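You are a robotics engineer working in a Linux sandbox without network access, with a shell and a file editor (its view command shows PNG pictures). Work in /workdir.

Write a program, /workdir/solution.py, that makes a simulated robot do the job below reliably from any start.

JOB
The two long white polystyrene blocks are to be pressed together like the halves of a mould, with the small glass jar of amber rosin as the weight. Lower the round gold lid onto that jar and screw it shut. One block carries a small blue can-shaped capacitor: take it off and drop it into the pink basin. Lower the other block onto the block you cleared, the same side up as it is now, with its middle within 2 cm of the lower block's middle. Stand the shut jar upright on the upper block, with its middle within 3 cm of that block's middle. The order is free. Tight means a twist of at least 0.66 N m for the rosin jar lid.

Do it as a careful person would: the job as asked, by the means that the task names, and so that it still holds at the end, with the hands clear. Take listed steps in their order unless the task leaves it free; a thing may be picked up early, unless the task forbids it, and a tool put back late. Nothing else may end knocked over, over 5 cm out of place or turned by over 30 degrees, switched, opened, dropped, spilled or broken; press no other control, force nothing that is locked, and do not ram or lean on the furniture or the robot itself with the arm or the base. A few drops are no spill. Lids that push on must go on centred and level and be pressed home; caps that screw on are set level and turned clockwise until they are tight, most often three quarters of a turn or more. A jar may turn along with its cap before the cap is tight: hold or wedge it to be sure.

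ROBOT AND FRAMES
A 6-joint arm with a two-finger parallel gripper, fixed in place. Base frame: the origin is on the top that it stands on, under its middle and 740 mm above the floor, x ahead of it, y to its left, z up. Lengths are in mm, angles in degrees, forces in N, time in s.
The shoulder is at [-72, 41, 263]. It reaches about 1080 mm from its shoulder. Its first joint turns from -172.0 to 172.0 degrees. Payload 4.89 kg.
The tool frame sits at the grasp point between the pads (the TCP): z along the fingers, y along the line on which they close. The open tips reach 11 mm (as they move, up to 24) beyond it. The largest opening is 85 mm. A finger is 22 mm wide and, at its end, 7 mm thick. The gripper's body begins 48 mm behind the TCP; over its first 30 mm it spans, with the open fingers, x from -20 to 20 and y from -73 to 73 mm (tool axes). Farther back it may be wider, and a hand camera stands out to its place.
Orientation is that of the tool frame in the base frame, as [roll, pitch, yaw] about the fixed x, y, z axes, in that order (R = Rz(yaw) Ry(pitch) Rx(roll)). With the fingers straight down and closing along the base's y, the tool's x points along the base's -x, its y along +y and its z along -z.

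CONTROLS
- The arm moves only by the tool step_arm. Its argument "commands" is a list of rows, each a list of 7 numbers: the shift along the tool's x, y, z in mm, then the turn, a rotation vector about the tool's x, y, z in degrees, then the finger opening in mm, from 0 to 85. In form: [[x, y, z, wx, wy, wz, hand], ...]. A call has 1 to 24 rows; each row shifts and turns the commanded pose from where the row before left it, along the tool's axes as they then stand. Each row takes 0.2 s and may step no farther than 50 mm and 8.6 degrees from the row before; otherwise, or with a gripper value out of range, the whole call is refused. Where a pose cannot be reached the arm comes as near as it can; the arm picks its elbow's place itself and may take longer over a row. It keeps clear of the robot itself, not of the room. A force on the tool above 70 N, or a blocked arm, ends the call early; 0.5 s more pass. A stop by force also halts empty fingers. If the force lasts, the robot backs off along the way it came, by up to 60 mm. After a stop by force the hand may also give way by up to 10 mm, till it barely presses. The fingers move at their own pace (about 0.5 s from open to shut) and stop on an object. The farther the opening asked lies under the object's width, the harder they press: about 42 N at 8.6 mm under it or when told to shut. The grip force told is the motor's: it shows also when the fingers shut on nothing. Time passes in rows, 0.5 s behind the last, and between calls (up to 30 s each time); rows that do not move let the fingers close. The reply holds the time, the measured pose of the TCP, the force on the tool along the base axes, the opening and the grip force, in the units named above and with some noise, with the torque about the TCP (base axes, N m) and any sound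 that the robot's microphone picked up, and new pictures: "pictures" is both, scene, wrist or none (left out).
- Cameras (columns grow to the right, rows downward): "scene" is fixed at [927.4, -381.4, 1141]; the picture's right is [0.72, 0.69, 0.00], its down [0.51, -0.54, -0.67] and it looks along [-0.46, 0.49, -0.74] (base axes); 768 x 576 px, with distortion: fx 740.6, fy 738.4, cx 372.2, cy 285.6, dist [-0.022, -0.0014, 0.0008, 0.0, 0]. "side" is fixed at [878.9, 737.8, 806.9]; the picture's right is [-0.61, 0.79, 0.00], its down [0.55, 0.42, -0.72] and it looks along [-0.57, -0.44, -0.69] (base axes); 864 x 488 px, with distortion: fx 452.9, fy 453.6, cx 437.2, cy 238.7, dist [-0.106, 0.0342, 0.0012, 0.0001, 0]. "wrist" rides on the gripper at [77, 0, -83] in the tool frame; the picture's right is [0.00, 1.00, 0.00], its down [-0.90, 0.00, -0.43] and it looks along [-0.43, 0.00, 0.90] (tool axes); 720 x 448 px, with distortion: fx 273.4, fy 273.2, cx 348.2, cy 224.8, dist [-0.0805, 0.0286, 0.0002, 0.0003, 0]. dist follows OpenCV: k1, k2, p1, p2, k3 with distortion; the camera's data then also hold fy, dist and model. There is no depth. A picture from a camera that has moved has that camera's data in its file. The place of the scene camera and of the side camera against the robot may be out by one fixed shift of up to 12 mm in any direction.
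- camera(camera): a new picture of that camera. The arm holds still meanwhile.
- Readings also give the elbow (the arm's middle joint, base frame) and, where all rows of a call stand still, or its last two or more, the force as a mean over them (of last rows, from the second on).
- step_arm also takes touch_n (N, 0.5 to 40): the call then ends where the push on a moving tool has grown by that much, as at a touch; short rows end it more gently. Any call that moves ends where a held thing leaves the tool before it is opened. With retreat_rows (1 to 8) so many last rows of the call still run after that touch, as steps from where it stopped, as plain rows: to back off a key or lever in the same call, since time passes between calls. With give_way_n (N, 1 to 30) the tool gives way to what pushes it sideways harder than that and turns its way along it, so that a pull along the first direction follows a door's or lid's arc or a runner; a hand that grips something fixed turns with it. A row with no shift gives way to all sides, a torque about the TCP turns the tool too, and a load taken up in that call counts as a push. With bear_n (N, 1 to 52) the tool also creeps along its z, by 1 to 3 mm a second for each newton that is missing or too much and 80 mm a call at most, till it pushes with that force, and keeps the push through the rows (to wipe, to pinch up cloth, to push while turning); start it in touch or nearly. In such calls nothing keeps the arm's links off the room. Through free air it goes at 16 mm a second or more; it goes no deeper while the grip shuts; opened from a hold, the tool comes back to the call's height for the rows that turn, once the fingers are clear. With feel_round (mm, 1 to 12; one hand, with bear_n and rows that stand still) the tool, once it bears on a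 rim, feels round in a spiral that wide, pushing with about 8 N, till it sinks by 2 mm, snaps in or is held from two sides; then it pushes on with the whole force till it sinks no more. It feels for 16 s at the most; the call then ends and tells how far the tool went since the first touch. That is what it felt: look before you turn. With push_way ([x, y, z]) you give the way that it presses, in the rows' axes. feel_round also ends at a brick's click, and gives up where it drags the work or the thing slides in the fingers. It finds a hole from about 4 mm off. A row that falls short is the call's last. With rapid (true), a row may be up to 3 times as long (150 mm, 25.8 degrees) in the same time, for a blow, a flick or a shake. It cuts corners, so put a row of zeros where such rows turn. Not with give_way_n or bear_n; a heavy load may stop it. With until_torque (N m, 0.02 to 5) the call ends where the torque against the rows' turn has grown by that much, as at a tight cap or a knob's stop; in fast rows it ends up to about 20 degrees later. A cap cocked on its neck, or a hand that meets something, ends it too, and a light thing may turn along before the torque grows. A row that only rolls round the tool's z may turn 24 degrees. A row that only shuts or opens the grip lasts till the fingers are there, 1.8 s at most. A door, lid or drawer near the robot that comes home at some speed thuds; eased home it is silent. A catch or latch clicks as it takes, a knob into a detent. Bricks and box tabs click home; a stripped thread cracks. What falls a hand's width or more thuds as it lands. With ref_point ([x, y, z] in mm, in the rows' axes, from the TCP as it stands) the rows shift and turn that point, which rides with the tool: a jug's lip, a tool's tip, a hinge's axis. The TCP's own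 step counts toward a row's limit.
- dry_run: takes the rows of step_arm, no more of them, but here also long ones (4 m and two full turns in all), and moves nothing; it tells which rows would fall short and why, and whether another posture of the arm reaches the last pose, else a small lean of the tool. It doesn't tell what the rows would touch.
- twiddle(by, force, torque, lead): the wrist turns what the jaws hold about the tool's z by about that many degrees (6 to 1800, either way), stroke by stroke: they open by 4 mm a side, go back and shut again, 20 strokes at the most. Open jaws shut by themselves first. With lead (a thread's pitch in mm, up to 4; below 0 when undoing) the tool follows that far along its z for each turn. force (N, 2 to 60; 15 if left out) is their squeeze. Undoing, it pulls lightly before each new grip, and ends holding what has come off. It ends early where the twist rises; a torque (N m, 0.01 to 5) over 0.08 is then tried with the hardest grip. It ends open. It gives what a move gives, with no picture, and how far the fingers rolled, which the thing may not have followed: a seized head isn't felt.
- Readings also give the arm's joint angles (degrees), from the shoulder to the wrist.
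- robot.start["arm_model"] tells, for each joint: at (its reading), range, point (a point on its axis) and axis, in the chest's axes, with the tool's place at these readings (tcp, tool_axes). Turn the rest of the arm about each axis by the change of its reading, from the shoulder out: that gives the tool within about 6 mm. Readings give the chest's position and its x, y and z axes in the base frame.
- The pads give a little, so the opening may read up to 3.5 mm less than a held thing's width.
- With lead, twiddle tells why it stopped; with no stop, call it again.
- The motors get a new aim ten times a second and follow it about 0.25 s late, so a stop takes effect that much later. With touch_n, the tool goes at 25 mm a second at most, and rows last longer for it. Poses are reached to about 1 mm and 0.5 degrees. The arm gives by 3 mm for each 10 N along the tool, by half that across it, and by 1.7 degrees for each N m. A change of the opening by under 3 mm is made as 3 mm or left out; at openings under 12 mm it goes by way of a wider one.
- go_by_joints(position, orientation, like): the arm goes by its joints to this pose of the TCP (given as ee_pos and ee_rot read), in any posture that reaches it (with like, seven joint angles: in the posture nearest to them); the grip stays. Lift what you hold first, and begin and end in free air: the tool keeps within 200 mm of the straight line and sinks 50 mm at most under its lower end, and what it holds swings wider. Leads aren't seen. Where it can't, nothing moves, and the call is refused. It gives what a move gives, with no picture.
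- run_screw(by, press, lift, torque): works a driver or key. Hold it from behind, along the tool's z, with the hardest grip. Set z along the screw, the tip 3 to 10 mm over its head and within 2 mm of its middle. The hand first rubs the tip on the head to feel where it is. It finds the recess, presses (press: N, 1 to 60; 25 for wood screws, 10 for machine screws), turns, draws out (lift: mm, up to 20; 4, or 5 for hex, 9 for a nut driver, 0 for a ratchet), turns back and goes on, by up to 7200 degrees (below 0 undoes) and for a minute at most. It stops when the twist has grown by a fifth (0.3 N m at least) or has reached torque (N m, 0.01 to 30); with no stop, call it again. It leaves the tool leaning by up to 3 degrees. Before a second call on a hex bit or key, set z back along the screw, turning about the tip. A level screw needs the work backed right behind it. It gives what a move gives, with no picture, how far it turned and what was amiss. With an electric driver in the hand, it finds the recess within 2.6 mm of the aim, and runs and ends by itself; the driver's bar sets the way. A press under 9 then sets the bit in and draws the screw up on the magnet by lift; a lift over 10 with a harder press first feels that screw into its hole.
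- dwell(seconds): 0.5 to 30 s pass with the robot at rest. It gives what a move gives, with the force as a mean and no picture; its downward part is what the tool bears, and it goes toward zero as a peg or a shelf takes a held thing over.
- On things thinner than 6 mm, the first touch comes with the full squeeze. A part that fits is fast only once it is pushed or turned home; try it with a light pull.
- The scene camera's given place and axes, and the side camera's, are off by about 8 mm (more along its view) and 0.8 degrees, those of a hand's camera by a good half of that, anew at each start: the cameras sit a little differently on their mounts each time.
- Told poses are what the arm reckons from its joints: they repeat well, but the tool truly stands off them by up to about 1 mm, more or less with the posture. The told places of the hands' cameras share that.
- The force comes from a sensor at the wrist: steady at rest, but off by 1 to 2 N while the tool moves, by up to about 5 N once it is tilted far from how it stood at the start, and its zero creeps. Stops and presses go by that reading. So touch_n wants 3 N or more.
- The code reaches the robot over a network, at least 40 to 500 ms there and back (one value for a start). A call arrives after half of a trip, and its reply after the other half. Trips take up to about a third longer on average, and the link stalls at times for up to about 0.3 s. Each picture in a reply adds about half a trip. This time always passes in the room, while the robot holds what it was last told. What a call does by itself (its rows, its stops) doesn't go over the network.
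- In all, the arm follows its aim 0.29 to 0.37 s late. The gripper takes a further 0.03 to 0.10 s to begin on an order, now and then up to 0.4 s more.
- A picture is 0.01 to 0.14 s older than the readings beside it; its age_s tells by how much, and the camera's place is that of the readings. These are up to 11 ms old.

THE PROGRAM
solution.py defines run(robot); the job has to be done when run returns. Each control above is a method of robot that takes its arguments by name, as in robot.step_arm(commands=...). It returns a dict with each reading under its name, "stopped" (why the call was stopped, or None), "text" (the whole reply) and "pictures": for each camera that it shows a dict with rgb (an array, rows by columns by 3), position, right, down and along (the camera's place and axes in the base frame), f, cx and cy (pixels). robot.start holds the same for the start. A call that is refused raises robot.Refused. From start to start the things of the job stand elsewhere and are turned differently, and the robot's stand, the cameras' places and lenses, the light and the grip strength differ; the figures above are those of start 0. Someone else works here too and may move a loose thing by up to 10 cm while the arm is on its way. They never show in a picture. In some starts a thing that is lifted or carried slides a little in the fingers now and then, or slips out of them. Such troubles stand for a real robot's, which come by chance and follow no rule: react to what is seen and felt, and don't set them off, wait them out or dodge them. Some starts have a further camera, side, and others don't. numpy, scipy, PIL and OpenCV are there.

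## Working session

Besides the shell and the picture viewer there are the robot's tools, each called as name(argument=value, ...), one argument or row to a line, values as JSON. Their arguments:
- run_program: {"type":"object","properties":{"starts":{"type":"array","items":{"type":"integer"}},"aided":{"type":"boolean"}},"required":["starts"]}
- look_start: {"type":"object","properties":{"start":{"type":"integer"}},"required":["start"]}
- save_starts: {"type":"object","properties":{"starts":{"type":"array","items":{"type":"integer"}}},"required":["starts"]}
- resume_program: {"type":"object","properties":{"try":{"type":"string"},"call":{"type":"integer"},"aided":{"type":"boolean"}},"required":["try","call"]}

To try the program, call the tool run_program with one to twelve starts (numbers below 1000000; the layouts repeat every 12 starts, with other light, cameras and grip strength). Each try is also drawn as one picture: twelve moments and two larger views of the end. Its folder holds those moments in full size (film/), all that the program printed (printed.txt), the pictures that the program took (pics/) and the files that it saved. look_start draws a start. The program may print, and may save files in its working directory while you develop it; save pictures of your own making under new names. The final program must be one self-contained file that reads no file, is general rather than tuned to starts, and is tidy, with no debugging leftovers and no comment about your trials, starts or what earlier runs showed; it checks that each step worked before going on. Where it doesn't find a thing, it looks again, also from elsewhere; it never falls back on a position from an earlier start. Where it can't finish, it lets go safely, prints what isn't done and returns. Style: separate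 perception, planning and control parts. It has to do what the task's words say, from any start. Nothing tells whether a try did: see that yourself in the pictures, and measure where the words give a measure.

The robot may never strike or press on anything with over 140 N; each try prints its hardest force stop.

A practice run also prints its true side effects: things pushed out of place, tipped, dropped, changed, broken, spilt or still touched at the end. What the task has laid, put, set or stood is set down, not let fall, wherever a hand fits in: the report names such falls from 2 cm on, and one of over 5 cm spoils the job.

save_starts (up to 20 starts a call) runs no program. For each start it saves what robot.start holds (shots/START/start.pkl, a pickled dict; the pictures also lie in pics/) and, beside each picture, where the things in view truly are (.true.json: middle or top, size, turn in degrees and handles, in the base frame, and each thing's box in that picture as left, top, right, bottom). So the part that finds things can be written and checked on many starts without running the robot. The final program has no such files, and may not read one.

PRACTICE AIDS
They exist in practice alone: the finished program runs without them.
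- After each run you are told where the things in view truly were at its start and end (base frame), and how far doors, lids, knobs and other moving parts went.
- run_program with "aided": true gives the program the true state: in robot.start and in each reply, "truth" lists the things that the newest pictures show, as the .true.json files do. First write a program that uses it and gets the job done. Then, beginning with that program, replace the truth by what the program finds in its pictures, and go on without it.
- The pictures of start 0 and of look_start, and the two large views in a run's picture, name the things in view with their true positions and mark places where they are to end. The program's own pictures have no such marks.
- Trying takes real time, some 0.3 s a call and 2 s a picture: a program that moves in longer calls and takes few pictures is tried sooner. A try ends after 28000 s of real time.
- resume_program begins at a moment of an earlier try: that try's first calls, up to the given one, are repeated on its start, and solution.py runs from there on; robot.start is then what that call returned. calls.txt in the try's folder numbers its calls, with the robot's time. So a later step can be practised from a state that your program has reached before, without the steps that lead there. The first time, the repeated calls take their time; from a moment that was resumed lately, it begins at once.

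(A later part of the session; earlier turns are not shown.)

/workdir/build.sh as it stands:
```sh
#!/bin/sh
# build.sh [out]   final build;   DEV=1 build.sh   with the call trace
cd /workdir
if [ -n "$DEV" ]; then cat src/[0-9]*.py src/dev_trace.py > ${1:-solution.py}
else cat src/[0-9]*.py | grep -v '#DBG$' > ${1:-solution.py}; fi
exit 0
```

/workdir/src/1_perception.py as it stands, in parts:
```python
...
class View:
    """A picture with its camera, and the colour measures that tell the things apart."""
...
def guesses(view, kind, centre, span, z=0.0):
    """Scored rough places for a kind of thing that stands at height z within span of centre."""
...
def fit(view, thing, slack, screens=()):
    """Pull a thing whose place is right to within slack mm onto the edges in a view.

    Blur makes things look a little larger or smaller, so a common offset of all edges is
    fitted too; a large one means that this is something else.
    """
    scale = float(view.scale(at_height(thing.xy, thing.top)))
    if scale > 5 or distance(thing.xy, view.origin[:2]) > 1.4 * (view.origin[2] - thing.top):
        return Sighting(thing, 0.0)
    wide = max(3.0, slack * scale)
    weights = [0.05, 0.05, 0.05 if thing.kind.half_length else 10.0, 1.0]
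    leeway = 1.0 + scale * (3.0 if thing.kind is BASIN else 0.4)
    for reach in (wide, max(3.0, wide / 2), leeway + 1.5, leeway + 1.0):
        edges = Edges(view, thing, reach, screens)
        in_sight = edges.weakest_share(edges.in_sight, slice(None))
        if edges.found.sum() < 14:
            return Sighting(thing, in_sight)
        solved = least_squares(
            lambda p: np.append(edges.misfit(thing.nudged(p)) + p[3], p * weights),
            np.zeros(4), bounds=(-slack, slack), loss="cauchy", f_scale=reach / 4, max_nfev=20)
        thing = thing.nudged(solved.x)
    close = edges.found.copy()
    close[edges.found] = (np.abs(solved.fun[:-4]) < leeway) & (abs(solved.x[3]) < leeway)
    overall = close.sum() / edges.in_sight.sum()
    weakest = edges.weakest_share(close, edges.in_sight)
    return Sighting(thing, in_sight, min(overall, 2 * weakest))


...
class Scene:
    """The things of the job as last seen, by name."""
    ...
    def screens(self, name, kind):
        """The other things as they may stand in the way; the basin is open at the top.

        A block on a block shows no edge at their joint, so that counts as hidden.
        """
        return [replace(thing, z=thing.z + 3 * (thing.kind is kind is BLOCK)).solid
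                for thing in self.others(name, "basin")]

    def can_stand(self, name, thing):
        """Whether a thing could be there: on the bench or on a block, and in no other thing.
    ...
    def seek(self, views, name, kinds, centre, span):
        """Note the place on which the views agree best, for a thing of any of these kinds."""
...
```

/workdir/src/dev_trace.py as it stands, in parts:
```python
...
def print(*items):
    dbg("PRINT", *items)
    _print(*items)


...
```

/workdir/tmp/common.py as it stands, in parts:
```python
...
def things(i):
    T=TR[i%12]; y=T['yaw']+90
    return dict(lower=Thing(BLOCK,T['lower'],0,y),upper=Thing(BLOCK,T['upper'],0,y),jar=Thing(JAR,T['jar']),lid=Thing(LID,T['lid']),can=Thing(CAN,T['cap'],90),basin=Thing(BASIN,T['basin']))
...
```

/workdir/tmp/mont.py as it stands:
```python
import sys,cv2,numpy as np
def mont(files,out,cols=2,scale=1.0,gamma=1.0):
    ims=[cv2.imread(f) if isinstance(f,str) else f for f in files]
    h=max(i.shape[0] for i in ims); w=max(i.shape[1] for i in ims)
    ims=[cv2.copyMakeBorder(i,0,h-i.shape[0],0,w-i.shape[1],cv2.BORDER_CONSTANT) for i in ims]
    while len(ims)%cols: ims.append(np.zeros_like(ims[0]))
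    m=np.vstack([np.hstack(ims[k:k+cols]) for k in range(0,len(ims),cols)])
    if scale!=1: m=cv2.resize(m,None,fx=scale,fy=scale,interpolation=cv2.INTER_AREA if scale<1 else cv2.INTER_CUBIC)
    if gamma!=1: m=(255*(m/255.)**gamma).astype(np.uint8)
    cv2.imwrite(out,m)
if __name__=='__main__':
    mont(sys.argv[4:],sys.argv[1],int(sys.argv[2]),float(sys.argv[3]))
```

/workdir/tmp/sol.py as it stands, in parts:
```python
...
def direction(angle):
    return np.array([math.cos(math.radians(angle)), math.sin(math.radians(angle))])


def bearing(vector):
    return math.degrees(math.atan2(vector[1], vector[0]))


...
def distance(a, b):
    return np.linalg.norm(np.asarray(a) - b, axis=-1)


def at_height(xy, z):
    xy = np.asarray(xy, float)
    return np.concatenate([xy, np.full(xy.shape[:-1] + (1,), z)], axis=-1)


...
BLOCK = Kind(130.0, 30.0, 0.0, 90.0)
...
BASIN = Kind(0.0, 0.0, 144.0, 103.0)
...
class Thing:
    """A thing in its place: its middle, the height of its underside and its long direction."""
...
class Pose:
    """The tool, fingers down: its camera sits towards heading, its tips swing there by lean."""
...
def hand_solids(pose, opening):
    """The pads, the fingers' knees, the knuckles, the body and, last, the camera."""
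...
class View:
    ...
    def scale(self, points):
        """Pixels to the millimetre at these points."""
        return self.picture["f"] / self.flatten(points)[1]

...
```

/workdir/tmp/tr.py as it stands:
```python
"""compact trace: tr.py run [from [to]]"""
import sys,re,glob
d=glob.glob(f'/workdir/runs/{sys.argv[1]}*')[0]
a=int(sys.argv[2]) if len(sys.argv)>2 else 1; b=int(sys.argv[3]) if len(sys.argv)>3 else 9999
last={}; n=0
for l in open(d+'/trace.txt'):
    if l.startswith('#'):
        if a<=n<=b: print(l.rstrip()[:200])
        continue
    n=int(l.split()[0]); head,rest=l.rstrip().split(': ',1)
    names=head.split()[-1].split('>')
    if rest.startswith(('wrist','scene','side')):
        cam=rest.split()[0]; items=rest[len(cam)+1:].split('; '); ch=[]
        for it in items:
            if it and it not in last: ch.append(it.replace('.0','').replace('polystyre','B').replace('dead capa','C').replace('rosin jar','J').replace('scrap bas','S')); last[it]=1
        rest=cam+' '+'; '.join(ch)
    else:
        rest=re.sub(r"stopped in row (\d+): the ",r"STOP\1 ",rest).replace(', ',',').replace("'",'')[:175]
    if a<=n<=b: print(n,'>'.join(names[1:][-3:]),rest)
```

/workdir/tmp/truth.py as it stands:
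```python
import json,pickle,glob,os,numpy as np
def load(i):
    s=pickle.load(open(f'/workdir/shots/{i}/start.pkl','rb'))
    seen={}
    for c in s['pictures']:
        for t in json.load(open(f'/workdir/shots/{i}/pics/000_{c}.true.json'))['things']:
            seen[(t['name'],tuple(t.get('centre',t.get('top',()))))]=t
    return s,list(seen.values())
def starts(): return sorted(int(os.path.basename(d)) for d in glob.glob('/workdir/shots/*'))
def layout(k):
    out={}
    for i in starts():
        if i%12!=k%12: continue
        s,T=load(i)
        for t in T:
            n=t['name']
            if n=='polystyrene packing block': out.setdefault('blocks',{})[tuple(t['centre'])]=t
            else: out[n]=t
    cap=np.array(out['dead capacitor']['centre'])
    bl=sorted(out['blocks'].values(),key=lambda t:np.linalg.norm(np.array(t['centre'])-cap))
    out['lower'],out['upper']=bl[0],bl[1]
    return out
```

run_program(
  starts=[213,214,215,217,219,220],
  aided=true,
)

```text
start 213: the program ran to its end; ended at 272 s after 152 calls; force stops 0; side effects: none; picture: runs/060_start213/film.png
truly, at the start (base frame, mm): rosin jar middle [813.0, 58.0, 21.0], turned 81.0 degrees; dead capacitor middle [570.0, 0.0, 108.0], turned 180.0 degrees; scrap basin middle [310.0, -295.0, 52.0], turned 180.0 degrees; polystyrene packing block middle [424.0, 7.0, 45.0], turned 180.0 degrees; polystyrene packing block middle [570.0, 0.0, 45.0], turned 180.0 degrees; memory stick middle [568.0, -165.0, 35.0], turned 180.0 degrees; usb hub middle [540.0, -165.0, 9.0], turned 180.0 degrees; black wire offcut middle [389.0, -355.0, 63.0]; touch screen middle [617.0, -341.0, 25.0], turned 176.0 degrees; hub cable middle [436.0, -316.0, 7.0]; screen cable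 middle [466.0, -362.0, 7.0]; touch screen cable middle [462.0, -379.0, 11.0]; old heat sink middle [325.0, -259.0, 13.0], turned 165.0 degrees; scrap circuit board middle [332.0, -317.0, 9.0], turned -155.0 degrees; key strip wire middle [631.0, -451.0, 3.0]; touch screen usb plug middle [454.0, -496.0, 34.0], turned 168.0 degrees
truly, at the end (base frame, mm): rosin jar middle [571.0, -1.0, 200.0], turned -30.0 degrees; dead capacitor middle [277.0, -285.0, 22.0], turned 62.0 degrees; scrap basin middle [310.0, -295.0, 52.0], turned 180.0 degrees; polystyrene packing block middle [571.0, 0.0, 135.0], turned 180.0 degrees; polystyrene packing block middle [570.0, 0.0, 45.0], turned 180.0 degrees; rosin jar lid middle [571.0, -1.0, 219.0], turned -87.0 degrees; memory stick middle [568.0, -165.0, 35.0], turned 180.0 degrees; usb hub middle [540.0, -165.0, 9.0], turned 180.0 degrees
truly, parts that move: up arrow key slides from 0 (shut) to 1 (open) mm: -0 at the start, -0 to -0 on the way, -0 at the end; slash key slides from 0 (shut) to 1 (open) mm: -0 at the start, -0 to -0 on the way, -0 at the end; close bracket key slides from 0 (shut) to 1 (open) mm: -0 at the start, -0 to -0 on the way, -0 at the end; enter key slides from 0 (shut) to 1 (open) mm: -0 at the start, -0 to -0 on the way, -0 at the end; equals key slides from 0 (shut) to 1 (open) mm: -0 at the start, -0 to -0 on the way, -0 at the end; lamp switch slides from 0 (shut) to 12 (open) mm: 12 at the start, 12 to 12 on the way, 12 at the end; forward arrow key slides from 0 (shut) to 1 (open) mm: -0 at the start, -0 to -0 on the way, -0 at the end; quote key slides from 0 (shut) to 1 (open) mm: -0 at the start, -0 to -0 on the way, -0 at the end
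shut_jar: the lid did not come to rest where it should
The job is done.

start 214: the program ran to its end; ended at 334 s after 195 calls; force stops 0; side effects: none; picture: runs/060_start214/film.png
truly, at the start (base frame, mm): rosin jar middle [113.0, 644.0, 21.0], turned 175.0 degrees; dead capacitor middle [0.0, 520.0, 108.0], turned -90.0 degrees; scrap basin middle [295.0, 260.0, 52.0], turned -90.0 degrees; polystyrene packing block middle [2.0, 435.0, 45.0], turned -90.0 degrees; polystyrene packing block middle [0.0, 520.0, 45.0], turned -90.0 degrees; memory stick middle [165.0, 518.0, 35.0], turned -90.0 degrees; usb hub middle [165.0, 490.0, 9.0], turned -90.0 degrees; rosin jar lid middle [50.0, 770.0, 5.0], turned -90.0 degrees
truly, at the end (base frame, mm): rosin jar middle [0.0, 523.0, 200.0], turned 93.0 degrees; dead capacitor middle [283.0, 228.0, 22.0], turned 148.0 degrees; scrap basin middle [295.0, 260.0, 52.0], turned -90.0 degrees; polystyrene packing block middle [0.0, 523.0, 135.0], turned -90.0 degrees; polystyrene packing block middle [0.0, 521.0, 45.0], turned -90.0 degrees; rosin jar lid middle [0.0, 523.0, 219.0], turned -63.0 degrees; memory stick middle [165.0, 518.0, 35.0], turned -90.0 degrees; usb hub middle [165.0, 490.0, 9.0], turned -90.0 degrees
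truly, parts that move: up arrow key slides from 0 (shut) to 1 (open) mm: -0 at the start, -0 to -0 on the way, -0 at the end; slash key slides from 0 (shut) to 1 (open) mm: -0 at the start, -0 to -0 on the way, -0 at the end; close bracket key slides from 0 (shut) to 1 (open) mm: -0 at the start, -0 to -0 on the way, -0 at the end; equals key slides from 0 (shut) to 1 (open) mm: -0 at the start, -0 to -0 on the way, -0 at the end; enter key slides from 0 (shut) to 1 (open) mm: -0 at the start, -0 to -0 on the way, -0 at the end; forward arrow key slides from 0 (shut) to 1 (open) mm: -0 at the start, -0 to -0 on the way, -0 at the end; lamp switch slides from 0 (shut) to 12 (open) mm: 12 at the start, 12 to 12 on the way, 12 at the end; quote key slides from 0 (shut) to 1 (open) mm: -0 at the start, -0 to -0 on the way, -0 at the end
survey: the upper block is nowhere to be seen
shut_jar: the lid has not dropped over the jar's neck
The job is done.

start 215: the program ran to its end; ended at 362 s after 174 calls; force stops 0; side effects: none; picture: runs/060_start215/film.png
truly, at the start (base frame, mm): rosin jar middle [791.0, -95.0, 21.0], turned -179.0 degrees; dead capacitor middle [670.0, 0.0, 108.0], turned 180.0 degrees; scrap basin middle [410.0, -295.0, 52.0], turned 180.0 degrees; polystyrene packing block middle [466.0, 27.0, 45.0], turned 180.0 degrees; polystyrene packing block middle [670.0, 0.0, 45.0], turned 180.0 degrees; black wire offcut middle [489.0, -355.0, 63.0]; memory stick middle [668.0, -165.0, 35.0], turned 180.0 degrees; hub cable middle [536.0, -316.0, 7.0]; usb hub middle [640.0, -165.0, 9.0], turned 180.0 degrees; screen cable middle [566.0, -362.0, 7.0]; old heat sink middle [425.0, -259.0, 13.0], turned 165.0 degrees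; touch screen cable middle [562.0, -379.0, 11.0]; scrap circuit board middle [432.0, -317.0, 9.0], turned -155.0 degrees; touch screen middle [717.0, -341.0, 25.0], turned 176.0 degrees; sound jack plug middle [510.0, -496.0, 40.0], turned 168.0 degrees; touch screen usb plug middle [554.0, -496.0, 34.0], turned 168.0 degrees
truly, at the end (base frame, mm): rosin jar middle [672.0, 1.0, 200.0], turned 119.0 degrees; dead capacitor middle [379.0, -282.0, 22.0], turned 61.0 degrees; scrap basin middle [410.0, -295.0, 52.0], turned 180.0 degrees; polystyrene packing block middle [671.0, -1.0, 135.0], turned 179.0 degrees; polystyrene packing block middle [670.0, 0.0, 45.0], turned 180.0 degrees; rosin jar lid middle [672.0, 1.0, 219.0], turned -154.0 degrees; memory stick middle [668.0, -165.0, 35.0], turned 180.0 degrees; usb hub middle [640.0, -165.0, 9.0], turned 180.0 degrees
truly, parts that move: up arrow key slides from 0 (shut) to 1 (open) mm: -0 at the start, -0 to -0 on the way, -0 at the end; slash key slides from 0 (shut) to 1 (open) mm: -0 at the start, -0 to -0 on the way, -0 at the end; close bracket key slides from 0 (shut) to 1 (open) mm: -0 at the start, -0 to -0 on the way, -0 at the end; enter key slides from 0 (shut) to 1 (open) mm: -0 at the start, -0 to -0 on the way, -0 at the end; equals key slides from 0 (shut) to 1 (open) mm: -0 at the start, -0 to -0 on the way, -0 at the end; lamp switch slides from 0 (shut) to 12 (open) mm: 12 at the start, 12 to 12 on the way, 12 at the end; forward arrow key slides from 0 (shut) to 1 (open) mm: -0 at the start, -0 to -0 on the way, -0 at the end; quote key slides from 0 (shut) to 1 (open) mm: -0 at the start, -0 to -0 on the way, -0 at the end
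shut_jar: the fingers did not get round the jar
shut_jar: the lid has not dropped over the jar's neck
The job is done.

start 217: the program ran to its end; ended at 336 s after 188 calls; force stops 0; side effects: none; picture: runs/060_start217/film.png
truly, at the start (base frame, mm): rosin jar middle [197.0, 737.0, 21.0], turned 1.0 degrees; dead capacitor middle [0.0, 670.0, 108.0], turned -90.0 degrees; scrap basin middle [295.0, 410.0, 52.0], turned -90.0 degrees; polystyrene packing block middle [0.0, 410.0, 45.0], turned -90.0 degrees; polystyrene packing block middle [0.0, 670.0, 45.0], turned -90.0 degrees; gooseneck lamp middle [490.0, 330.0, 99.0], turned -90.0 degrees; lamp switch middle [445.0, 255.0, 33.0], slid to 12.0 (shut 0.0, open 12.0); black wire offcut middle [355.0, 489.0, 63.0]; sound jack plug middle [496.0, 510.0, 40.0], turned -102.0 degrees; screen power plug middle [496.0, 498.0, 28.0], turned -102.0 degrees; scrap circuit board middle [317.0, 432.0, 9.0], turned -65.0 degrees; keyboard receiver plug middle [502.0, 530.0, 36.0], turned -102.0 degrees; hub usb plug middle [491.0, 533.0, 28.0], turned -102.0 degrees; screen power cable middle [578.0, 463.0, 18.0]; old heat sink middle [259.0, 425.0, 13.0], turned -105.0 degrees; touch screen usb plug middle [496.0, 554.0, 34.0], turned -102.0 degrees
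truly, at the end (base frame, mm): rosin jar middle [0.0, 670.0, 200.0], turned -64.0 degrees; dead capacitor middle [284.0, 377.0, 22.0], turned 138.0 degrees; scrap basin middle [295.0, 410.0, 52.0], turned -90.0 degrees; polystyrene packing block middle [-1.0, 670.0, 135.0], turned -90.0 degrees; polystyrene packing block middle [0.0, 670.0, 45.0], turned -90.0 degrees; rosin jar lid middle [0.0, 670.0, 219.0], turned -83.0 degrees; memory stick middle [165.0, 668.0, 35.0], turned -90.0 degrees; usb hub middle [165.0, 640.0, 9.0], turned -90.0 degrees
truly, parts that move: lamp switch slides from 0 (shut) to 12 (open) mm: 12 at the start, 12 to 12 on the way, 12 at the end; enter key slides from 0 (shut) to 1 (open) mm: -0 at the start, -0 to -0 on the way, -0 at the end; up arrow key slides from 0 (shut) to 1 (open) mm: -0 at the start, -0 to -0 on the way, -0 at the end; slash key slides from 0 (shut) to 1 (open) mm: -0 at the start, -0 to -0 on the way, -0 at the end; close bracket key slides from 0 (shut) to 1 (open) mm: -0 at the start, -0 to -0 on the way, -0 at the end; equals key slides from 0 (shut) to 1 (open) mm: -0 at the start, -0 to -0 on the way, -0 at the end; copy key slides from 0 (shut) to 1 (open) mm: -0 at the start, -0 to -0 on the way, -0 at the end; mute key slides from 0 (shut) to 1 (open) mm: -0 at the start, -0 to -0 on the way, -0 at the end
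shut_jar: the fingers did not get round the jar
shut_jar: the lid has not dropped over the jar's neck
The job is done.

start 219: the program ran to its end; ended at 294 s after 177 calls; force stops 0; side effects: none; picture: runs/060_start219/film.png
truly, at the start (base frame, mm): rosin jar middle [421.0, 481.0, 21.0], turned -50.0 degrees; dead capacitor middle [368.0, 368.0, 108.0], turned -135.0 degrees; scrap basin middle [392.0, -24.0, 52.0], turned -135.0 degrees; polystyrene packing block middle [263.0, 287.0, 45.0], turned -135.0 degrees; polystyrene packing block middle [368.0, 368.0, 45.0], turned -135.0 degrees; black wire offcut middle [491.0, -11.0, 63.0]; sound jack plug middle [605.0, -95.0, 40.0], turned -147.0 degrees; touch screen cable middle [559.0, 23.0, 11.0]; keyboard receiver plug middle [624.0, -86.0, 36.0], turned -147.0 degrees; hub cable middle [497.0, 50.0, 7.0]; screen cable middle [550.0, 38.0, 7.0]; touch screen usb plug middle [637.0, -65.0, 34.0], turned -147.0 degrees; screen power plug middle [597.0, -104.0, 28.0], turned -147.0 degrees; hub usb plug middle [618.0, -76.0, 28.0], turned -147.0 degrees; scrap circuit board middle [424.0, -24.0, 9.0], turned -110.0 degrees; screen plug middle [663.0, -48.0, 30.0], turned -147.0 degrees
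truly, at the end (base frame, mm): rosin jar middle [367.0, 367.0, 200.0], turned -109.0 degrees; dead capacitor middle [360.0, -42.0, 22.0], turned 103.0 degrees; scrap basin middle [392.0, -24.0, 52.0], turned -135.0 degrees; polystyrene packing block middle [366.0, 368.0, 135.0], turned -135.0 degrees; polystyrene packing block middle [368.0, 368.0, 45.0], turned -135.0 degrees; rosin jar lid middle [367.0, 367.0, 219.0], turned -92.0 degrees; memory stick middle [483.0, 250.0, 35.0], turned -135.0 degrees; usb hub middle [463.0, 230.0, 9.0], turned -135.0 degrees
truly, parts that move: up arrow key slides from 0 (shut) to 1 (open) mm: -0 at the start, -0 to -0 on the way, -0 at the end; slash key slides from 0 (shut) to 1 (open) mm: -0 at the start, -0 to -0 on the way, -0 at the end; close bracket key slides from 0 (shut) to 1 (open) mm: -0 at the start, -0 to -0 on the way, -0 at the end; enter key slides from 0 (shut) to 1 (open) mm: -0 at the start, -0 to -0 on the way, -0 at the end; equals key slides from 0 (shut) to 1 (open) mm: -0 at the start, -0 to -0 on the way, -0 at the end; lamp switch slides from 0 (shut) to 12 (open) mm: 12 at the start, 12 to 12 on the way, 12 at the end; forward arrow key slides from 0 (shut) to 1 (open) mm: -0 at the start, -0 to -0 on the way, -0 at the end; quote key slides from 0 (shut) to 1 (open) mm: -0 at the start, -0 to -0 on the way, -0 at the end
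shut_jar: the lid has not dropped over the jar's neck
weigh_down: a move was cut short (stopped in row 6: the held thing left the tool; the commanded pose is now the measured one)
The job is done.

start 220: the program ran to its end; ended at 246 s after 145 calls; force stops 0; side effects: none; picture: runs/060_start220/film.png
truly, at the start (base frame, mm): rosin jar middle [469.0, 533.0, 21.0], turned -53.0 degrees; dead capacitor middle [368.0, 368.0, 108.0], turned -135.0 degrees; scrap basin middle [392.0, -24.0, 52.0], turned -135.0 degrees; polystyrene packing block middle [276.0, 286.0, 45.0], turned -135.0 degrees; polystyrene packing block middle [368.0, 368.0, 45.0], turned -135.0 degrees; memory stick middle [483.0, 250.0, 35.0], turned -135.0 degrees; usb hub middle [463.0, 230.0, 9.0], turned -135.0 degrees
truly, at the end (base frame, mm): rosin jar middle [367.0, 371.0, 200.0], turned -90.0 degrees; dead capacitor middle [361.0, -38.0, 22.0], turned 107.0 degrees; scrap basin middle [392.0, -24.0, 52.0], turned -135.0 degrees; polystyrene packing block middle [368.0, 370.0, 135.0], turned -135.0 degrees; polystyrene packing block middle [368.0, 368.0, 45.0], turned -135.0 degrees; rosin jar lid middle [367.0, 371.0, 219.0], turned 16.0 degrees; memory stick middle [483.0, 250.0, 35.0], turned -135.0 degrees; usb hub middle [463.0, 230.0, 9.0], turned -135.0 degrees
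truly, parts that move: up arrow key slides from 0 (shut) to 1 (open) mm: -0 at the start, -0 to -0 on the way, -0 at the end; slash key slides from 0 (shut) to 1 (open) mm: -0 at the start, -0 to -0 on the way, -0 at the end; lamp switch slides from 0 (shut) to 12 (open) mm: 12 at the start, 12 to 12 on the way, 12 at the end; enter key slides from 0 (shut) to 1 (open) mm: -0 at the start, -0 to -0 on the way, -0 at the end; open bracket key slides from 0 (shut) to 1 (open) mm: -0 at the start, -0 to -0 on the way, -0 at the end; del key slides from 0 (shut) to 1 (open) mm: -0 at the start, -0 to -0 on the way, -0 at the end; minus key slides from 0 (shut) to 1 (open) mm: -0 at the start, -0 to -0 on the way, -0 at the end; letter p key slides from 0 (shut) to 1 (open) mm: -0 at the start, -0 to -0 on the way, -0 at the end
shut_jar: the lid has not dropped over the jar's neck
The job is done.
```

```bash
cd /workdir && python tmp/tr.py 060_start214 1 34 | cut -c1-170; for s in 213 215 217; do echo == $s; n=$(grep -B3 "PRINT shut_jar: the \(lid did\|fingers\)" runs/060_start$s/trace.txt | grep -v '^#' | tail -1 | awk '{print $1}'); python tmp/tr.py 060_start$s $((n-3)) $((n+11)) | grep "PRINT\|wrist J\|feel_down" | cut -c1-170; done
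```

```text
1 view wrist J [113, 644, 21] y175 t0; C [0, 520, 108] y-90 t0; S [295, 260, 52] y-90 t0; B [2, 435, 45] y-90 t0; B [0, 520, 45] y-90 t0; J [50, 770, 5] y-90 t0
2 search>search_poses scene 
3 search>search_poses side 
4 search>search_poses wrist 
5 search>travel>move t=10.5 n=11  p=[-5.6,430.2,340.3] r=[180.0,0.2,-99.4] F=[0.2,0.0,0.0] Tz=0.01 o=85.1/0.1
6 search>view wrist 
7 view wrist 
8 search>search_poses scene 
9 search>search_poses side 
10 search>search_poses wrist 
11 search>travel>move t=19.3 n=1  p=[2.1,433.4,340.2] r=[180.0,0.1,-100.0] F=[0.2,-0.1,-0.2] Tz=-0.01 o=85.1/0.0
12 search>view wrist 
13 search>travel>move t=22.6 n=7  p=[272.2,432.5,339.7] r=[-179.8,-0.3,-131.9] F=[-0.3,-0.6,-0.4] Tz=-0.02 o=85.1/0.0
14 search>view wrist 
15 search>travel>move t=26.1 n=7  p=[137.2,668.5,339.9] r=[179.9,0.0,-108.2] F=[0.6,0.0,-0.2] Tz=0.0 o=85.1/0.1
16 search>view wrist 
17 search>travel>move t=29.3 n=7  p=[-133.4,666.8,339.9] r=[-179.7,0.1,-84.7] F=[0.5,-0.8,-0.2] Tz=0.0 o=85.1/0.1
18 search>view wrist 
19 search>travel>move t=32.7 n=7  p=[-268.5,434.4,340.4] r=[179.9,0.1,-67.5] F=[0.4,0.2,-0.3] Tz=-0.02 o=85.1/0.1
20 search>view wrist 
#   PRINT survey: the upper block is nowhere to be seen
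21 view wrist 
22 search>search_poses scene 
23 search>search_poses side 
24 search>search_poses wrist 
25 search>travel>move t=43.0 n=7  p=[5.8,437.3,339.8] r=[179.9,0.0,-100.3] F=[0.1,-0.1,0.2] Tz=-0.02 o=85.1/0.3
26 search>view wrist 
27 examine>travel>move t=45.2 n=2  p=[1.8,432.4,290.4] r=[-179.9,-0.1,-100.3] F=[0.0,-0.4,0.5] Tz=0.01 o=85.1/0.1
28 carries_capacitor>examine>view wrist 
29 examine>travel>move t=46.9 n=2  p=[-0.3,519.3,289.5] r=[-179.9,-0.1,-97.9] F=[-0.1,-0.6,0.4] Tz=-0.02 o=85.1/0.0
30 carries_capacitor>examine>view wrist 
31 travel>move t=50.7 n=13  p=[-0.7,517.9,340.0] r=[-179.9,0.3,-0.7] F=[1.0,-0.8,0.1] Tz=-0.02 o=85.1/0.2
32 view wrist 
33 travel>move t=52.5 n=3  p=[-0.4,518.6,235.7] r=[-179.9,-0.1,-0.2] F=[0.2,0.2,0.9] Tz=-0.02 o=85.1/0.1
34 view wrist 
== 213
68 set_down>lower_onto>feel_down t=125.8 n=12 {touch_n: 5.0} p=[718.9,63.7,50.0] r=[179.5,0.1,134.8] F=[0.3,0.0,0.3] Tz=-0.01 o=56.4/35.0 STOP2 force on the tool changed 
#   PRINT shut_jar: the lid did not come to rest where it should
72 lower_onto>feel_down t=134.6 n=12 {touch_n: 5.0} p=[818.9,51.7,48.7] r=[180.0,0.3,-156.2] F=[0.2,0.1,0.5] Tz=0.01 o=56.4/34.8
73 feel_down t=137.7 n=11 {touch_n: 4.0} p=[818.5,51.4,19.5] r=[-180.0,0.3,-156.3] F=[-0.8,0.0,2.8] Tz=-0.02 o=56.4/34.6
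77 make_room_for_jar>examine>view wrist J [718, 68, 21] y11 t0; J [816, 52, 5] y-41 t0
== 215
43 take>close_on>feel_down t=97.4 n=17 {touch_n: 4.0} p=[791.5,-94.0,23.7] r=[-179.9,-0.3,-45.4] F=[-0.1,0.2,0.3] Tz=0.02 o=84.6/0.1
#   PRINT shut_jar: the fingers did not get round the jar
48 make_room_for_jar>examine>view wrist J [775, -19, 21] y-179 t0
54 take>close_on>feel_down t=124.2 n=17 {touch_n: 4.0} p=[774.0,-16.9,23.0] r=[-179.8,-0.1,15.2] F=[-0.2,0.2,0.7] Tz=0.01 o=83.9/0.1
== 217
52 take>close_on>feel_down t=97.5 n=17 {touch_n: 4.0} p=[197.7,737.7,27.0] r=[-179.8,0.2,164.9] F=[-0.2,0.7,1.7] Tz=0.01 o=85.1/0.7 STOP17 force on the tool changed b
#   PRINT shut_jar: the fingers did not get round the jar
55 make_room_for_jar>examine>view wrist J [135, 755, 21] y-4 t0
61 take>close_on>feel_down t=114.9 n=17 {touch_n: 4.0} p=[134.3,755.8,23.5] r=[-179.6,-0.2,45.2] F=[0.2,0.7,1.0] Tz=0.01 o=84.7/0.1
```

```bash
cd /workdir && python tmp/tr.py 060_start213 56 77 | cut -c1-170; ls runs/060_start214/pics | grep png | head -24 | tr '\n' ' '; cat runs/060_start214/pics/001_wrist.json | head -c 600; echo; for r in 058 059; do python tmp/tr.py ${r}_start214 1 9 | cut -c1-120; done; cat tmp/ds.py
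```

```text
56 make_room_for_jar>examine>view wrist 
57 touch_lid>move t=107.2 n=3  p=[818.0,50.7,74.9] r=[179.7,0.2,-156.5] F=[0.3,-0.1,0.0] Tz=0.0 o=47.1/0.0
58 touch_lid>feel_down t=108.6 n=8 {touch_n: 4.0} p=[817.9,51.1,70.8] r=[179.7,0.1,-156.5] F=[-0.1,-0.3,0.9] Tz=-0.01 o=47.1/0.0 STOP3 force on the tool changed by
#   top 5.9
59 rise>move t=109.7 n=1  p=[817.8,51.1,90.7] r=[-179.5,0.0,-156.5] F=[0.2,0.1,-0.2] Tz=-0.01 o=47.1/0.0
60 close_on>travel>move t=111.4 n=1  p=[817.9,51.1,88.4] r=[-180.0,-0.3,-156.5] F=[0.2,0.2,0.3] Tz=0.0 o=76.4/0.1
61 close_on>reach_round_lid>feel_down t=114.8 n=13 {touch_n: 4.0} p=[818.0,51.1,46.0] r=[179.8,0.1,-156.5] F=[0.0,0.0,0.1] Tz=0.01 o=76.4/0.2
62 reach_round_lid>rise>move t=115.9 n=1  p=[817.9,51.3,55.7] r=[179.8,0.1,-156.5] F=[-0.2,-0.1,-0.3] Tz=-0.02 o=76.4/0.0
63 grip>set_opening>rest t=118.2 n=3  p=[818.2,51.4,56.0] r=[-179.8,0.4,-156.5] F=[-0.4,0.2,2.4] Tz=-0.02 o=55.7/33.6
64 lower_onto>travel>move t=121.3 n=11  p=[718.6,63.0,55.4] r=[-179.8,0.3,135.4] F=[-4.0,0.6,12.7] Tz=0.05 o=55.7/33.8
65 lower_onto>settle>move t=122.4 n=1  p=[719.0,63.0,55.1] r=[-179.6,0.4,135.0] F=[-4.3,-0.5,21.1] Tz=0.09 o=55.7/34.4
66 lower_onto>settle>move t=123.5 n=1  p=[719.2,63.1,52.8] r=[-179.9,0.7,134.9] F=[-4.3,-3.7,25.0] Tz=0.03 o=55.9/34.9
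67 lower_onto>settle>move t=124.5 n=1  p=[719.5,63.0,50.9] r=[-179.9,0.6,134.8] F=[-2.1,-3.5,26.4] Tz=0.01 o=56.4/34.8
68 set_down>lower_onto>feel_down t=125.8 n=12 {touch_n: 5.0} p=[718.9,63.7,50.0] r=[179.5,0.1,134.8] F=[0.3,0.0,0.3] Tz=-0.01 o=56.4/35.0 STOP2 force on the tool changed 
#   PRINT shut_jar: the lid did not come to rest where it should
69 rest t=127.2 n=3  p=[718.0,64.2,50.4] r=[179.5,0.1,134.9] F=[0.2,-0.5,0.5] Tz=-0.01 o=56.4/35.1
70 rise>move t=128.4 n=1  p=[717.4,64.2,65.4] r=[179.8,-0.1,134.9] F=[0.3,-0.3,-0.2] Tz=-0.01 o=56.4/34.9
71 lower_onto>travel>move t=131.3 n=10  p=[817.8,51.5,85.9] r=[-179.6,0.6,-156.7] F=[0.0,-0.1,-0.3] Tz=0.0 o=56.4/34.6
72 lower_onto>feel_down t=134.6 n=12 {touch_n: 5.0} p=[818.9,51.7,48.7] r=[180.0,0.3,-156.2] F=[0.2,0.1,0.5] Tz=0.01 o=56.4/34.8
73 feel_down t=137.7 n=11 {touch_n: 4.0} p=[818.5,51.4,19.5] r=[-180.0,0.3,-156.3] F=[-0.8,0.0,2.8] Tz=-0.02 o=56.4/34.6
74 set_opening>rest t=139.3 n=3  p=[818.7,51.4,17.4] r=[179.6,0.0,-156.3] F=[0.4,-0.1,0.1] Tz=0.0 o=75.9/0.0
75 move t=141.6 n=7  p=[817.2,52.2,270.2] r=[-180.0,0.3,-156.3] F=[0.0,0.3,0.0] Tz=-0.02 o=75.9/0.0
76 examine>travel>move t=143.3 n=4  p=[818.3,50.3,211.1] r=[-179.9,0.1,173.5] F=[0.3,-0.2,0.2] Tz=0.0 o=84.9/0.0
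77 make_room_for_jar>examine>view wrist J [718, 68, 21] y11 t0; J [816, 52, 5] y-41 t0
000_scene.png 000_side.png 000_wrist.png 001_wrist.png 002_scene.png 003_side.png 004_wrist.png 007_wrist.png 008_wrist.png 009_scene.png 010_side.png 011_wrist.png 014_wrist.png 016_wrist.png 019_wrist.png 021_wrist.png 024_wrist.png 025_wrist.png 026_scene.png 027_side.png 028_wrist.png 031_wrist.png 033_wrist.png 035_wrist.png {"position": [-69.2, 592.5, 429.1], "right": [0.0002, 1.0, 0.0034], "down": [0.9024, -0.0017, 0.4309], "along": [0.4309, 0.0029, -0.9024], "f": 273.4, "cx": 348.2, "cy": 224.8, "fy": 273.2, "dist": [-0.0805, 0.0286, 0.0002, 0.0003, 0], "model": "radial", "age_s": 0.05}
1 view wrist J [113, 644, 21] y175 t0; C [0, 520, 108] y-90 t0; S [295, 260, 52] y-90 t0; B [2, 435, 45] y-90 t0; B [0, 
2 search>search_poses scene 
3 search>search_poses side 
4 search>search_poses wrist 
5 search>travel>move t=10.9 n=11  p=[-5.1,430.2,339.8] r=[180.0,0.2,-99.4] F=[0.4,0.0,-0.4] Tz=0.0 o=85.1/0.1
6 search>view wrist 
7 view wrist 
8 examine>travel>move t=14.1 n=2  p=[1.2,433.2,290.7] r=[180.0,-0.2,-100.0] F=[0.6,-0.8,0.1] Tz=0.01 o=85.1/0.0
9 carries_capacitor>examine>view wrist 
1 view wrist J [113, 644, 21] y175 t0; C [0, 520, 108] y-90 t0; S [295, 260, 52] y-90 t0; B [2, 435, 45] y-90 t0; B [0, 
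2 search>search_poses scene 
3 search>search_poses side 
4 search>search_poses wrist 
5 search>travel>move t=10.9 n=11  p=[-5.1,430.2,339.8] r=[180.0,0.2,-99.4] F=[0.4,0.0,-0.4] Tz=0.0 o=85.1/0.1
6 search>view wrist 
7 view wrist 
8 examine>travel>move t=13.9 n=2  p=[1.2,433.2,290.7] r=[180.0,-0.2,-100.0] F=[0.6,-0.5,0.3] Tz=0.0 o=85.1/0.0
9 carries_capacitor>examine>view wrist 
import pickle,sys,numpy as np,cv2
sys.path.insert(0,'/workdir/tmp')
from mont import mont
def log(i): return {t[0]:t[1:] for t in pickle.load(open(f'/workdir/runs/013_start{i}/log.pkl','rb'))}
if __name__=='__main__':
    tag=sys.argv[1]
    mont([log(i)[tag][1]['rgb'][:,:,::-1].copy() for i in range(12,24)],sys.argv[2],3,0.85)
```

```bash
cd /workdir/tmp && cat > d.py <<'E'
from common import *
import json
from PIL import Image
def pic(run,n):
    p=json.load(open(f'/workdir/runs/{run}/pics/{n:03d}_wrist.json')); p={k:(np.array(v) if isinstance(v,list) else v) for k,v in p.items()}
    p['rgb']=np.array(Image.open(f'/workdir/runs/{run}/pics/{n:03d}_wrist.png').convert('RGB')); return p
def hand_of(p):
    a=np.array(p['along']); r=np.array(p['right']); h=bearing(r)+90
    P=Pose(np.array(p['position'][:2])-77*direction(h),p['position'][2]-83,h); return hand_solids(P,85)[:5]
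if __name__=='__main__':
    run='060_start214'; ims=[]
    S=Scene(); v=View(pic(run,7)); v.screens=hand_of(v.picture)
    print(S.seek([v],'L',[BLOCK],np.array([-5.,430]),400),S.things)
    for n in (1,7,8,14,16,19,21,24,31):
        p=pic(run,n); v=View(p,screens=hand_of(p)); ims.append(p['rgb'][:,:,::-1].copy())
        print(n,np.round(p['position']))
        for sc,g in guesses(v,BLOCK,np.array(p['position'][:2]),400):
            s=fit(v,g,16,S.screens('U',BLOCK)); s0=fit(v,g,16)
            print('   ',round(sc,2),g.xy,g.yaw,'stand',S.can_stand('U',g),'->',s.thing.xy,round(s.in_sight,2),round(s.support,2),s.sure,'| no screens',round(s0.in_sight,2),round(s0.support,2))
    mont(ims,'/workdir/tmp/m.png',3,0.6)
E
python d.py
```

```text
True {'L': Thing(kind=Kind(half_length=130.0, half_width=30.0, radius=0.0, height=90.0), xy=array([  +1.8, +433.4]), z=0.0, yaw=np.float64(-0.03331499311147279))}
1 [ -69.0 +592.0 +429.0]
    0.87 [  -4.2 +517.5] 0.0 stand True -> [ -18.8 +501.4] 1.0 0.02 False | no screens 1.0 0.02
    0.55 [  +0.8 +442.5] 0.0 stand False -> [  -0.4 +440.0] 0.09 0.0 False | no screens 1.0 0.0
    0.45 [ +55.8 +517.5] 0.0 stand True -> [ +86.1 +509.2] 1.0 0.15 False | no screens 1.0 0.15
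    0.43 [ -59.2 +517.5] 0.0 stand True -> [ -30.8 +506.0] 0.47 0.17 False | no screens 0.47 0.17
7 [ -19.0 +355.0 +424.0]
    0.97 [  +0.6 +429.7] 0.0 stand False -> [  +0.6 +429.7] 0.0 0.0 False | no screens 1.0 0.8
    0.56 [ +70.6 +434.7] 4.0 stand False -> [ +76.0 +440.0] 0.47 0.11 False | no screens 1.0 0.54
    0.5 [ -69.4 +434.7] 176.0 stand False -> [ -69.4 +434.7] 0.28 0.0 False | no screens 1.0 0.55
    0.42 [  +0.6 +514.7] 0.0 stand True -> [  +0.5 +516.3] 0.54 0.0 False | no screens 1.0 0.52
8 [ -20.0 +355.0 +424.0]
    0.97 [  +0.5 +429.8] 0.0 stand False -> [  +0.5 +429.8] 0.0 0.0 False | no screens 1.0 0.8
    0.56 [ +70.5 +434.8] 4.0 stand False -> [ +75.4 +437.6] 0.47 0.14 False | no screens 1.0 0.53
    0.5 [ -69.5 +434.8] 176.0 stand False -> [ -70.0 +438.8] 0.25 0.0 False | no screens 1.0 0.54
    0.42 [  +0.5 +514.8] 0.0 stand True -> [  +0.5 +516.3] 0.54 0.0 False | no screens 1.0 0.52
14 [ -12.0 +358.0 +424.0]
    0.97 [  +2.8 +428.1] 0.0 stand False -> [  +2.8 +428.1] 0.0 0.0 False | no screens 1.0 0.81
    0.57 [ +72.8 +433.1] 4.0 stand False -> [ +78.5 +434.6] 0.26 0.19 False | no screens 1.0 0.53
    0.51 [ -62.2 +433.1] 176.0 stand False -> [ -62.6 +442.3] 0.27 0.0 False | no screens 1.0 0.57
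    0.41 [  -2.2 +518.1] 0.0 stand True -> [  +0.9 +516.2] 0.55 0.0 False | no screens 1.0 0.52
16 [+220.0 +376.0 +424.0]
    0.45 [+284.7 +381.3] 32.0 stand True -> [+277.4 +381.3] 1.0 0.21 False | no screens 1.0 0.21
    0.43 [+314.7 +486.3] 80.0 stand True -> [+311.1 +486.8] 1.0 0.23 False | no screens 1.0 0.23
    0.39 [+384.7 +336.3] 124.0 stand True -> [+387.4 +331.4] 1.0 0.13 False | no screens 1.0 0.13
    0.39 [+554.7 +306.3] 164.0 stand True -> [+552.8 +308.8] 1.0 0.29 False | no screens 1.0 0.29
19 [+112.0 +596.0 +424.0]
    0.26 [+437.2 +630.6] 16.0 stand True -> [+444.1 +627.9] 1.0 0.25 False | no screens 1.0 0.25
    0.26 [+332.2 +510.6] 96.0 stand True -> [+335.4 +512.3] 0.5 0.37 False | no screens 0.5 0.37
    0.25 [+177.2 +640.6] 92.0 stand True -> [+172.4 +642.7] 1.0 0.41 False | no screens 1.0 0.41
    0.25 [+347.2 +635.6] 68.0 stand True -> [+353.9 +632.2] 0.93 0.18 False | no screens 0.93 0.18
21 [-128.0 +590.0 +424.0]
    0.31 [  +2.4 +520.5] 0.0 stand True -> [  +4.3 +516.6] 0.48 0.0 False | no screens 0.48 0.0
    0.28 [+172.4 +730.5] 92.0 stand True -> [+170.2 +732.1] 1.0 0.28 False | no screens 1.0 0.28
    0.23 [+132.4 +685.5] 68.0 stand True -> [+135.8 +685.7] 1.0 0.24 False | no screens 1.0 0.24
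    0.22 [+177.4 +650.5] 96.0 stand True -> [+175.8 +659.1] 1.0 0.35 False | no screens 1.0 0.35
24 [-240.0 +364.0 +424.0]
    0.76 [ -10.2 +433.9] 0.0 stand False -> [  -1.9 +439.6] 0.03 0.0 False | no screens 0.54 0.84
    0.42 [ +44.8 +433.9] 0.0 stand False -> [ +44.8 +433.9] 0.0 0.0 False | no screens 0.55 0.01
    0.36 [ -65.2 +433.9] 0.0 stand False -> [ -65.2 +433.9] 0.21 0.0 False | no screens 1.0 0.06
    0.31 [ -20.2 +533.9] 12.0 stand True -> [  +0.4 +536.5] 1.0 0.26 False | no screens 1.0 0.26
31 [  -9.0 +362.0 +424.0]
    0.96 [  +1.1 +431.7] 0.0 stand False -> [  +1.1 +431.7] 0.0 0.0 False | no screens 1.0 0.81
    0.53 [ +71.1 +431.7] 4.0 stand False -> [ +75.2 +455.4] 0.59 0.17 False | no screens 1.0 0.53
    0.5 [ -63.9 +431.7] 0.0 stand False -> [ -67.7 +442.0] 0.25 0.0 False | no screens 1.0 0.53
    0.42 [  +1.1 +516.7] 0.0 stand True -> [  -0.4 +517.9] 0.55 0.81 True | no screens 1.0 0.52
```

View /workdir/tmp/m.png

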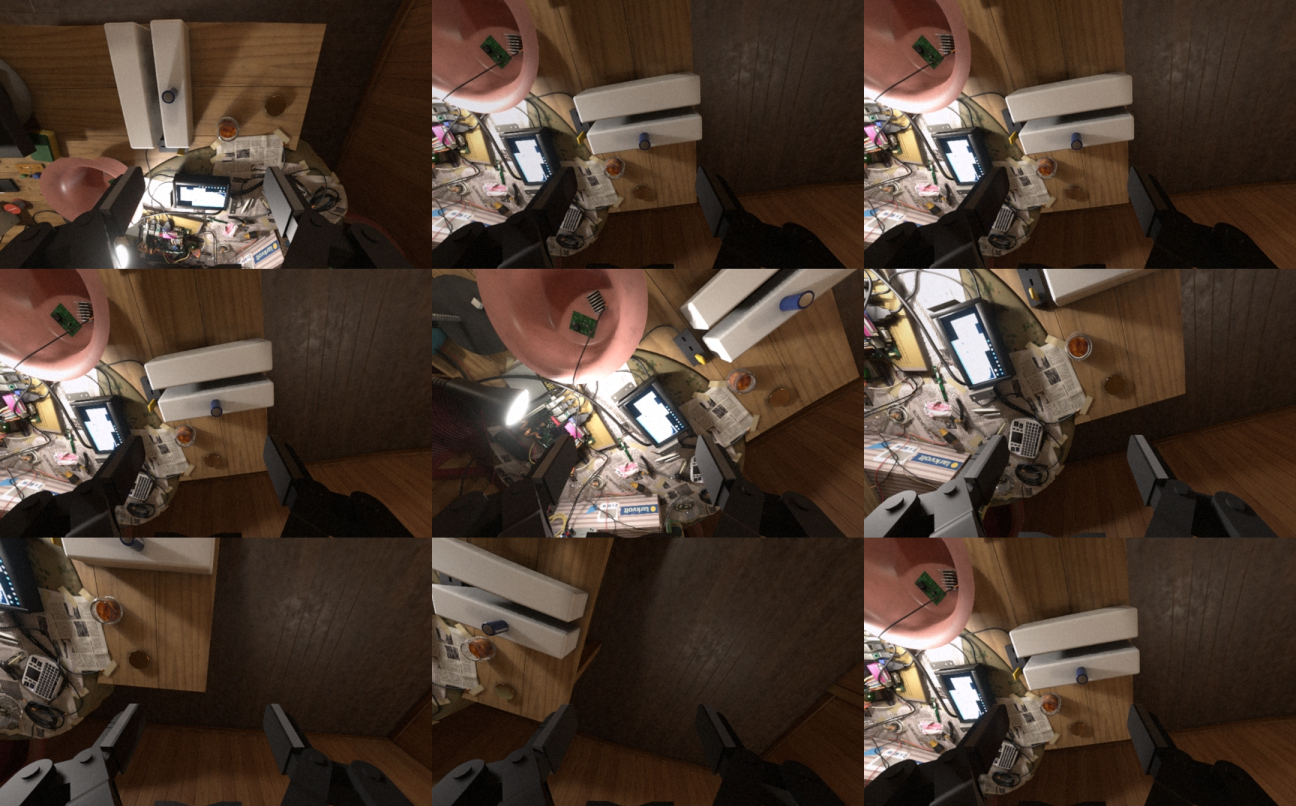

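```bash
cd /workdir/tmp && cat > e.py <<'E'
from d import *
import sol
orig=sol.least_squares; last=[]
def ls(*a,**k):
    r=orig(*a,**k); last[:]=[r]; return r
sol.least_squares=ls
run='060_start214'
S=Scene(); v=View(pic(run,7)); v.screens=hand_of(v.picture); S.seek([v],'L',[BLOCK],np.array([-5.,430]),400)
for n in (7,8,14,31):
    p=pic(run,n); v=View(p,screens=hand_of(p))
    for xy in ([0.,518.],[1.8,433.]):
        g=Thing(BLOCK,np.array(xy)); s=fit(v,g,16,S.screens('U',BLOCK) if xy[1]>500 else [])
        print(n,xy,round(s.support,2),'offset',round(last[0].x[3],2),'leeway',round(1+0.4*float(v.scale(at_height(g.xy,90))),2))
E
python e.py; grep -h "^#   mount" ../runs/0[45]*/trace.txt | awk '{print $5,$6}' | head -0; grep -h "^#   mount" ../runs/060_start214/trace.txt;  grep -h "^#   mount" ../runs/0[345]*/trace.txt | sed 's/.*mount \[ *//; s/\].*//' | awk '{printf "%s ", $3}' | tr ' ' '\n' | sort -n | uniq | tr '\n' ' '; echo; cat t_scene.py; ls ../shots | tr '\n' ' '
```

```text
7 [0.0, 518.0] 0.0 offset 1.49 leeway 1.29
7 [1.8, 433.0] 0.8 offset 0.41 leeway 1.33
8 [0.0, 518.0] 0.0 offset 1.49 leeway 1.29
8 [1.8, 433.0] 0.79 offset 0.41 leeway 1.33
14 [0.0, 518.0] 0.0 offset 1.51 leeway 1.3
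14 [1.8, 433.0] 0.81 offset 0.45 leeway 1.33
31 [0.0, 518.0] 0.81 offset 0.37 leeway 1.3
31 [1.8, 433.0] 0.81 offset 0.39 leeway 1.33
#   mount [ 4.02  0.24  4.62 -0.11 -0.27  0.15] 0.93 ['lower block', 'upper block', 'capacitor', 'jar', 'lid']
-11.87 -7.93 -7.11 -6.84 -6.77 -5.57 -5.07 -4.64 -4.29 -4.24 -4.17 -4.11 -4.02 -3.71 -3.7 -3.64 -3.48 -3.43 -2.93 -2.75 -2.71 -2.02 -1.95 -1.68 -1.46 -1.35 -1.32 -0.91 -0.9 -0.89 -0.87 -0.83 -0.8 -0.75 -0.74 -0.72 -0.57 -0.46 -0.39 -0.33 0.19 0.7 0.82 0.92 0.93 0.94 0.95 1.09 1.11 1.16 1.27 1.4 1.93 2.04 2.18 2.19 2.35 2.39 2.47 2.61 2.81 3.02 3.06 3.09 3.17 3.34 3.81 3.84 4.01 4.47 4.54 4.56 4.79 5.09 6.15 6.28 6.66 6.77 7.74 8.64 9. 9.1 9.15 9.21 9.23 9.49 10.38 10.96 11.3 11.48 13.96 16.72 
from common import *
M=pickle.load(open('mounts.pkl','rb')); ims=[]
for i in range(12,24):
    D=log(i); T=things(i); S=Scene(); S.bare=BareMap(T['lower'].xy); line=f'{i} '; t=time.time()
    for tag in('over90','over0','cap90','cap270','far','upper','basin','jar','lid'):
        v=wview(D[tag],M[i]); 
        for n,k in(('lower',BLOCK),('upper',BLOCK),('can',CAN),('jar',JAR),('lid',LID),('basin',BASIN)):
            if n not in S.things and S.seek(v,n,[k],v.origin[:2],500):
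                th=S.things[n]; e=min(distance(th.xy,q.xy) for q in T.values() if q.kind==k); line+=f'{n}@{tag}{"" if e<6 else "!!%d"%e}{"z%d"%th.z if th.z!=(90 if n=="can" else 0) else ""} '
        old=dict(S.things); seen=S.follow(v)
        for n in seen:
            if distance(old[n].xy,S.things[n].xy)>7: line+=f'[jump {n}@{tag} {distance(old[n].xy,S.things[n].xy):.0f}] '
        if tag=='basin': line+=str(free_floor(v,T['basin'])-T['basin'].xy)+('' if 'basin' in seen else 'NOBASIN')
        if tag=='far': im=(S.bare.room(S.others('basin'))*3).clip(0,200).astype(np.uint8)+55*S.bare.bare.astype(np.uint8); ims.append(cv2.cvtColor(im,cv2.COLOR_GRAY2BGR))
    print(line,'%.0fs'%(time.time()-t))
mont(ims,'a.png',6)
0 1 10 11 12 13 14 15 16 17 18 19 2 20 21 22 23 24 25 26 27 28 29 3 30 31 32 33 34 35 36 37 38 39 4 5 6 7 8 9 
```

```bash
cd /workdir/tmp && grep -l "^survey" ../runs/0[3-6]*/printed.txt; cat > t_first.py <<'E'
from d import *
import glob,re,sol,inspect,collections
from multiprocessing import Pool
src=inspect.getsource(sol.fit)
def variant(x):
    ns=dict(vars(sol)); exec(src.replace("(3.0 if thing.kind is BASIN else 0.4)",f"(3.0 if thing.kind is BASIN else {x})"),ns); return ns['fit']
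FITS={x:variant(x) for x in (0.4,1.5,2.5,3.5)}
runs={}
for d in sorted(glob.glob('/workdir/runs/0[3-6]*_start*')):
    if os.path.exists(d+'/pics/000_wrist.png'): runs.setdefault(int(d.split('start')[1]),os.path.basename(d))
def one(item):
    s,run=item; T=things(s); true=[T['lower'].xy,T['upper'].xy]; out=[]
    ns=sorted(int(os.path.basename(f)[:3]) for f in glob.glob(f'/workdir/runs/{run}/pics/*_wrist.png'))[1:]
    last=None; used=0
    for n in ns:
        p=pic(run,n)
        if last is not None and distance(p['position'],last)<5: continue
        last=p['position']; used+=1
        if used>3: break
        v=View(p,screens=hand_of(p)); G=[(sc,g) for sc,g in guesses(v,BLOCK,np.array(p['position'][:2]),400) if sc>0.35]
        res={}
        for x,f in FITS.items():
            S=Scene(); found=[]
            for name in 'AB':
                c=[]
                for sc,g in G:
                    if S.can_stand(name,g):
                        q=f(v,g,16,S.screens(name,BLOCK))
                        if q.sure and S.can_stand(name,q.thing): c.append((sc+2*q.support,q.thing))
                if c: S.things[name]=max(c,key=lambda e:e[0])[1]; found.append(min(distance(true,S.things[name].xy)))
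            res[x]=found
        out.append((s,n,res))
    return out
if __name__=='__main__':
    with Pool(2) as p: R=sum(p.map(one,list(runs.items())),[])
    print(len(runs),'starts',len(R),'pictures')
    for x in FITS:
        e=[v for r in R for v in r[2][x]]
        print(x,'found',sum(v<20 for v in e),'off>20:',[(r[0],r[1],round(v)) for r in R for v in r[2][x] if v>=20],'mean err %.1f'%np.mean([v for v in e if v<20]))
E
time timeout 570 python t_first.py
```

```text
../runs/060_start214/printed.txt
82 starts 246 pictures
0.4 found 324 off>20: [(138, 1, 24), (150, 10, 369), (162, 1, 25), (167, 1, 26)] mean err 5.6
1.5 found 335 off>20: [(138, 1, 24), (150, 10, 369), (162, 1, 25), (167, 1, 26), (170, 1, 58)] mean err 5.5
2.5 found 334 off>20: [(138, 1, 24), (150, 10, 369), (162, 1, 25), (167, 1, 26), (170, 1, 58)] mean err 5.6
3.5 found 343 off>20: [(138, 1, 24), (150, 10, 368), (162, 1, 25), (167, 1, 26), (170, 1, 58)] mean err 5.7
real	2m3.174s
user	3m45.352s
sys	0m1.189s
```

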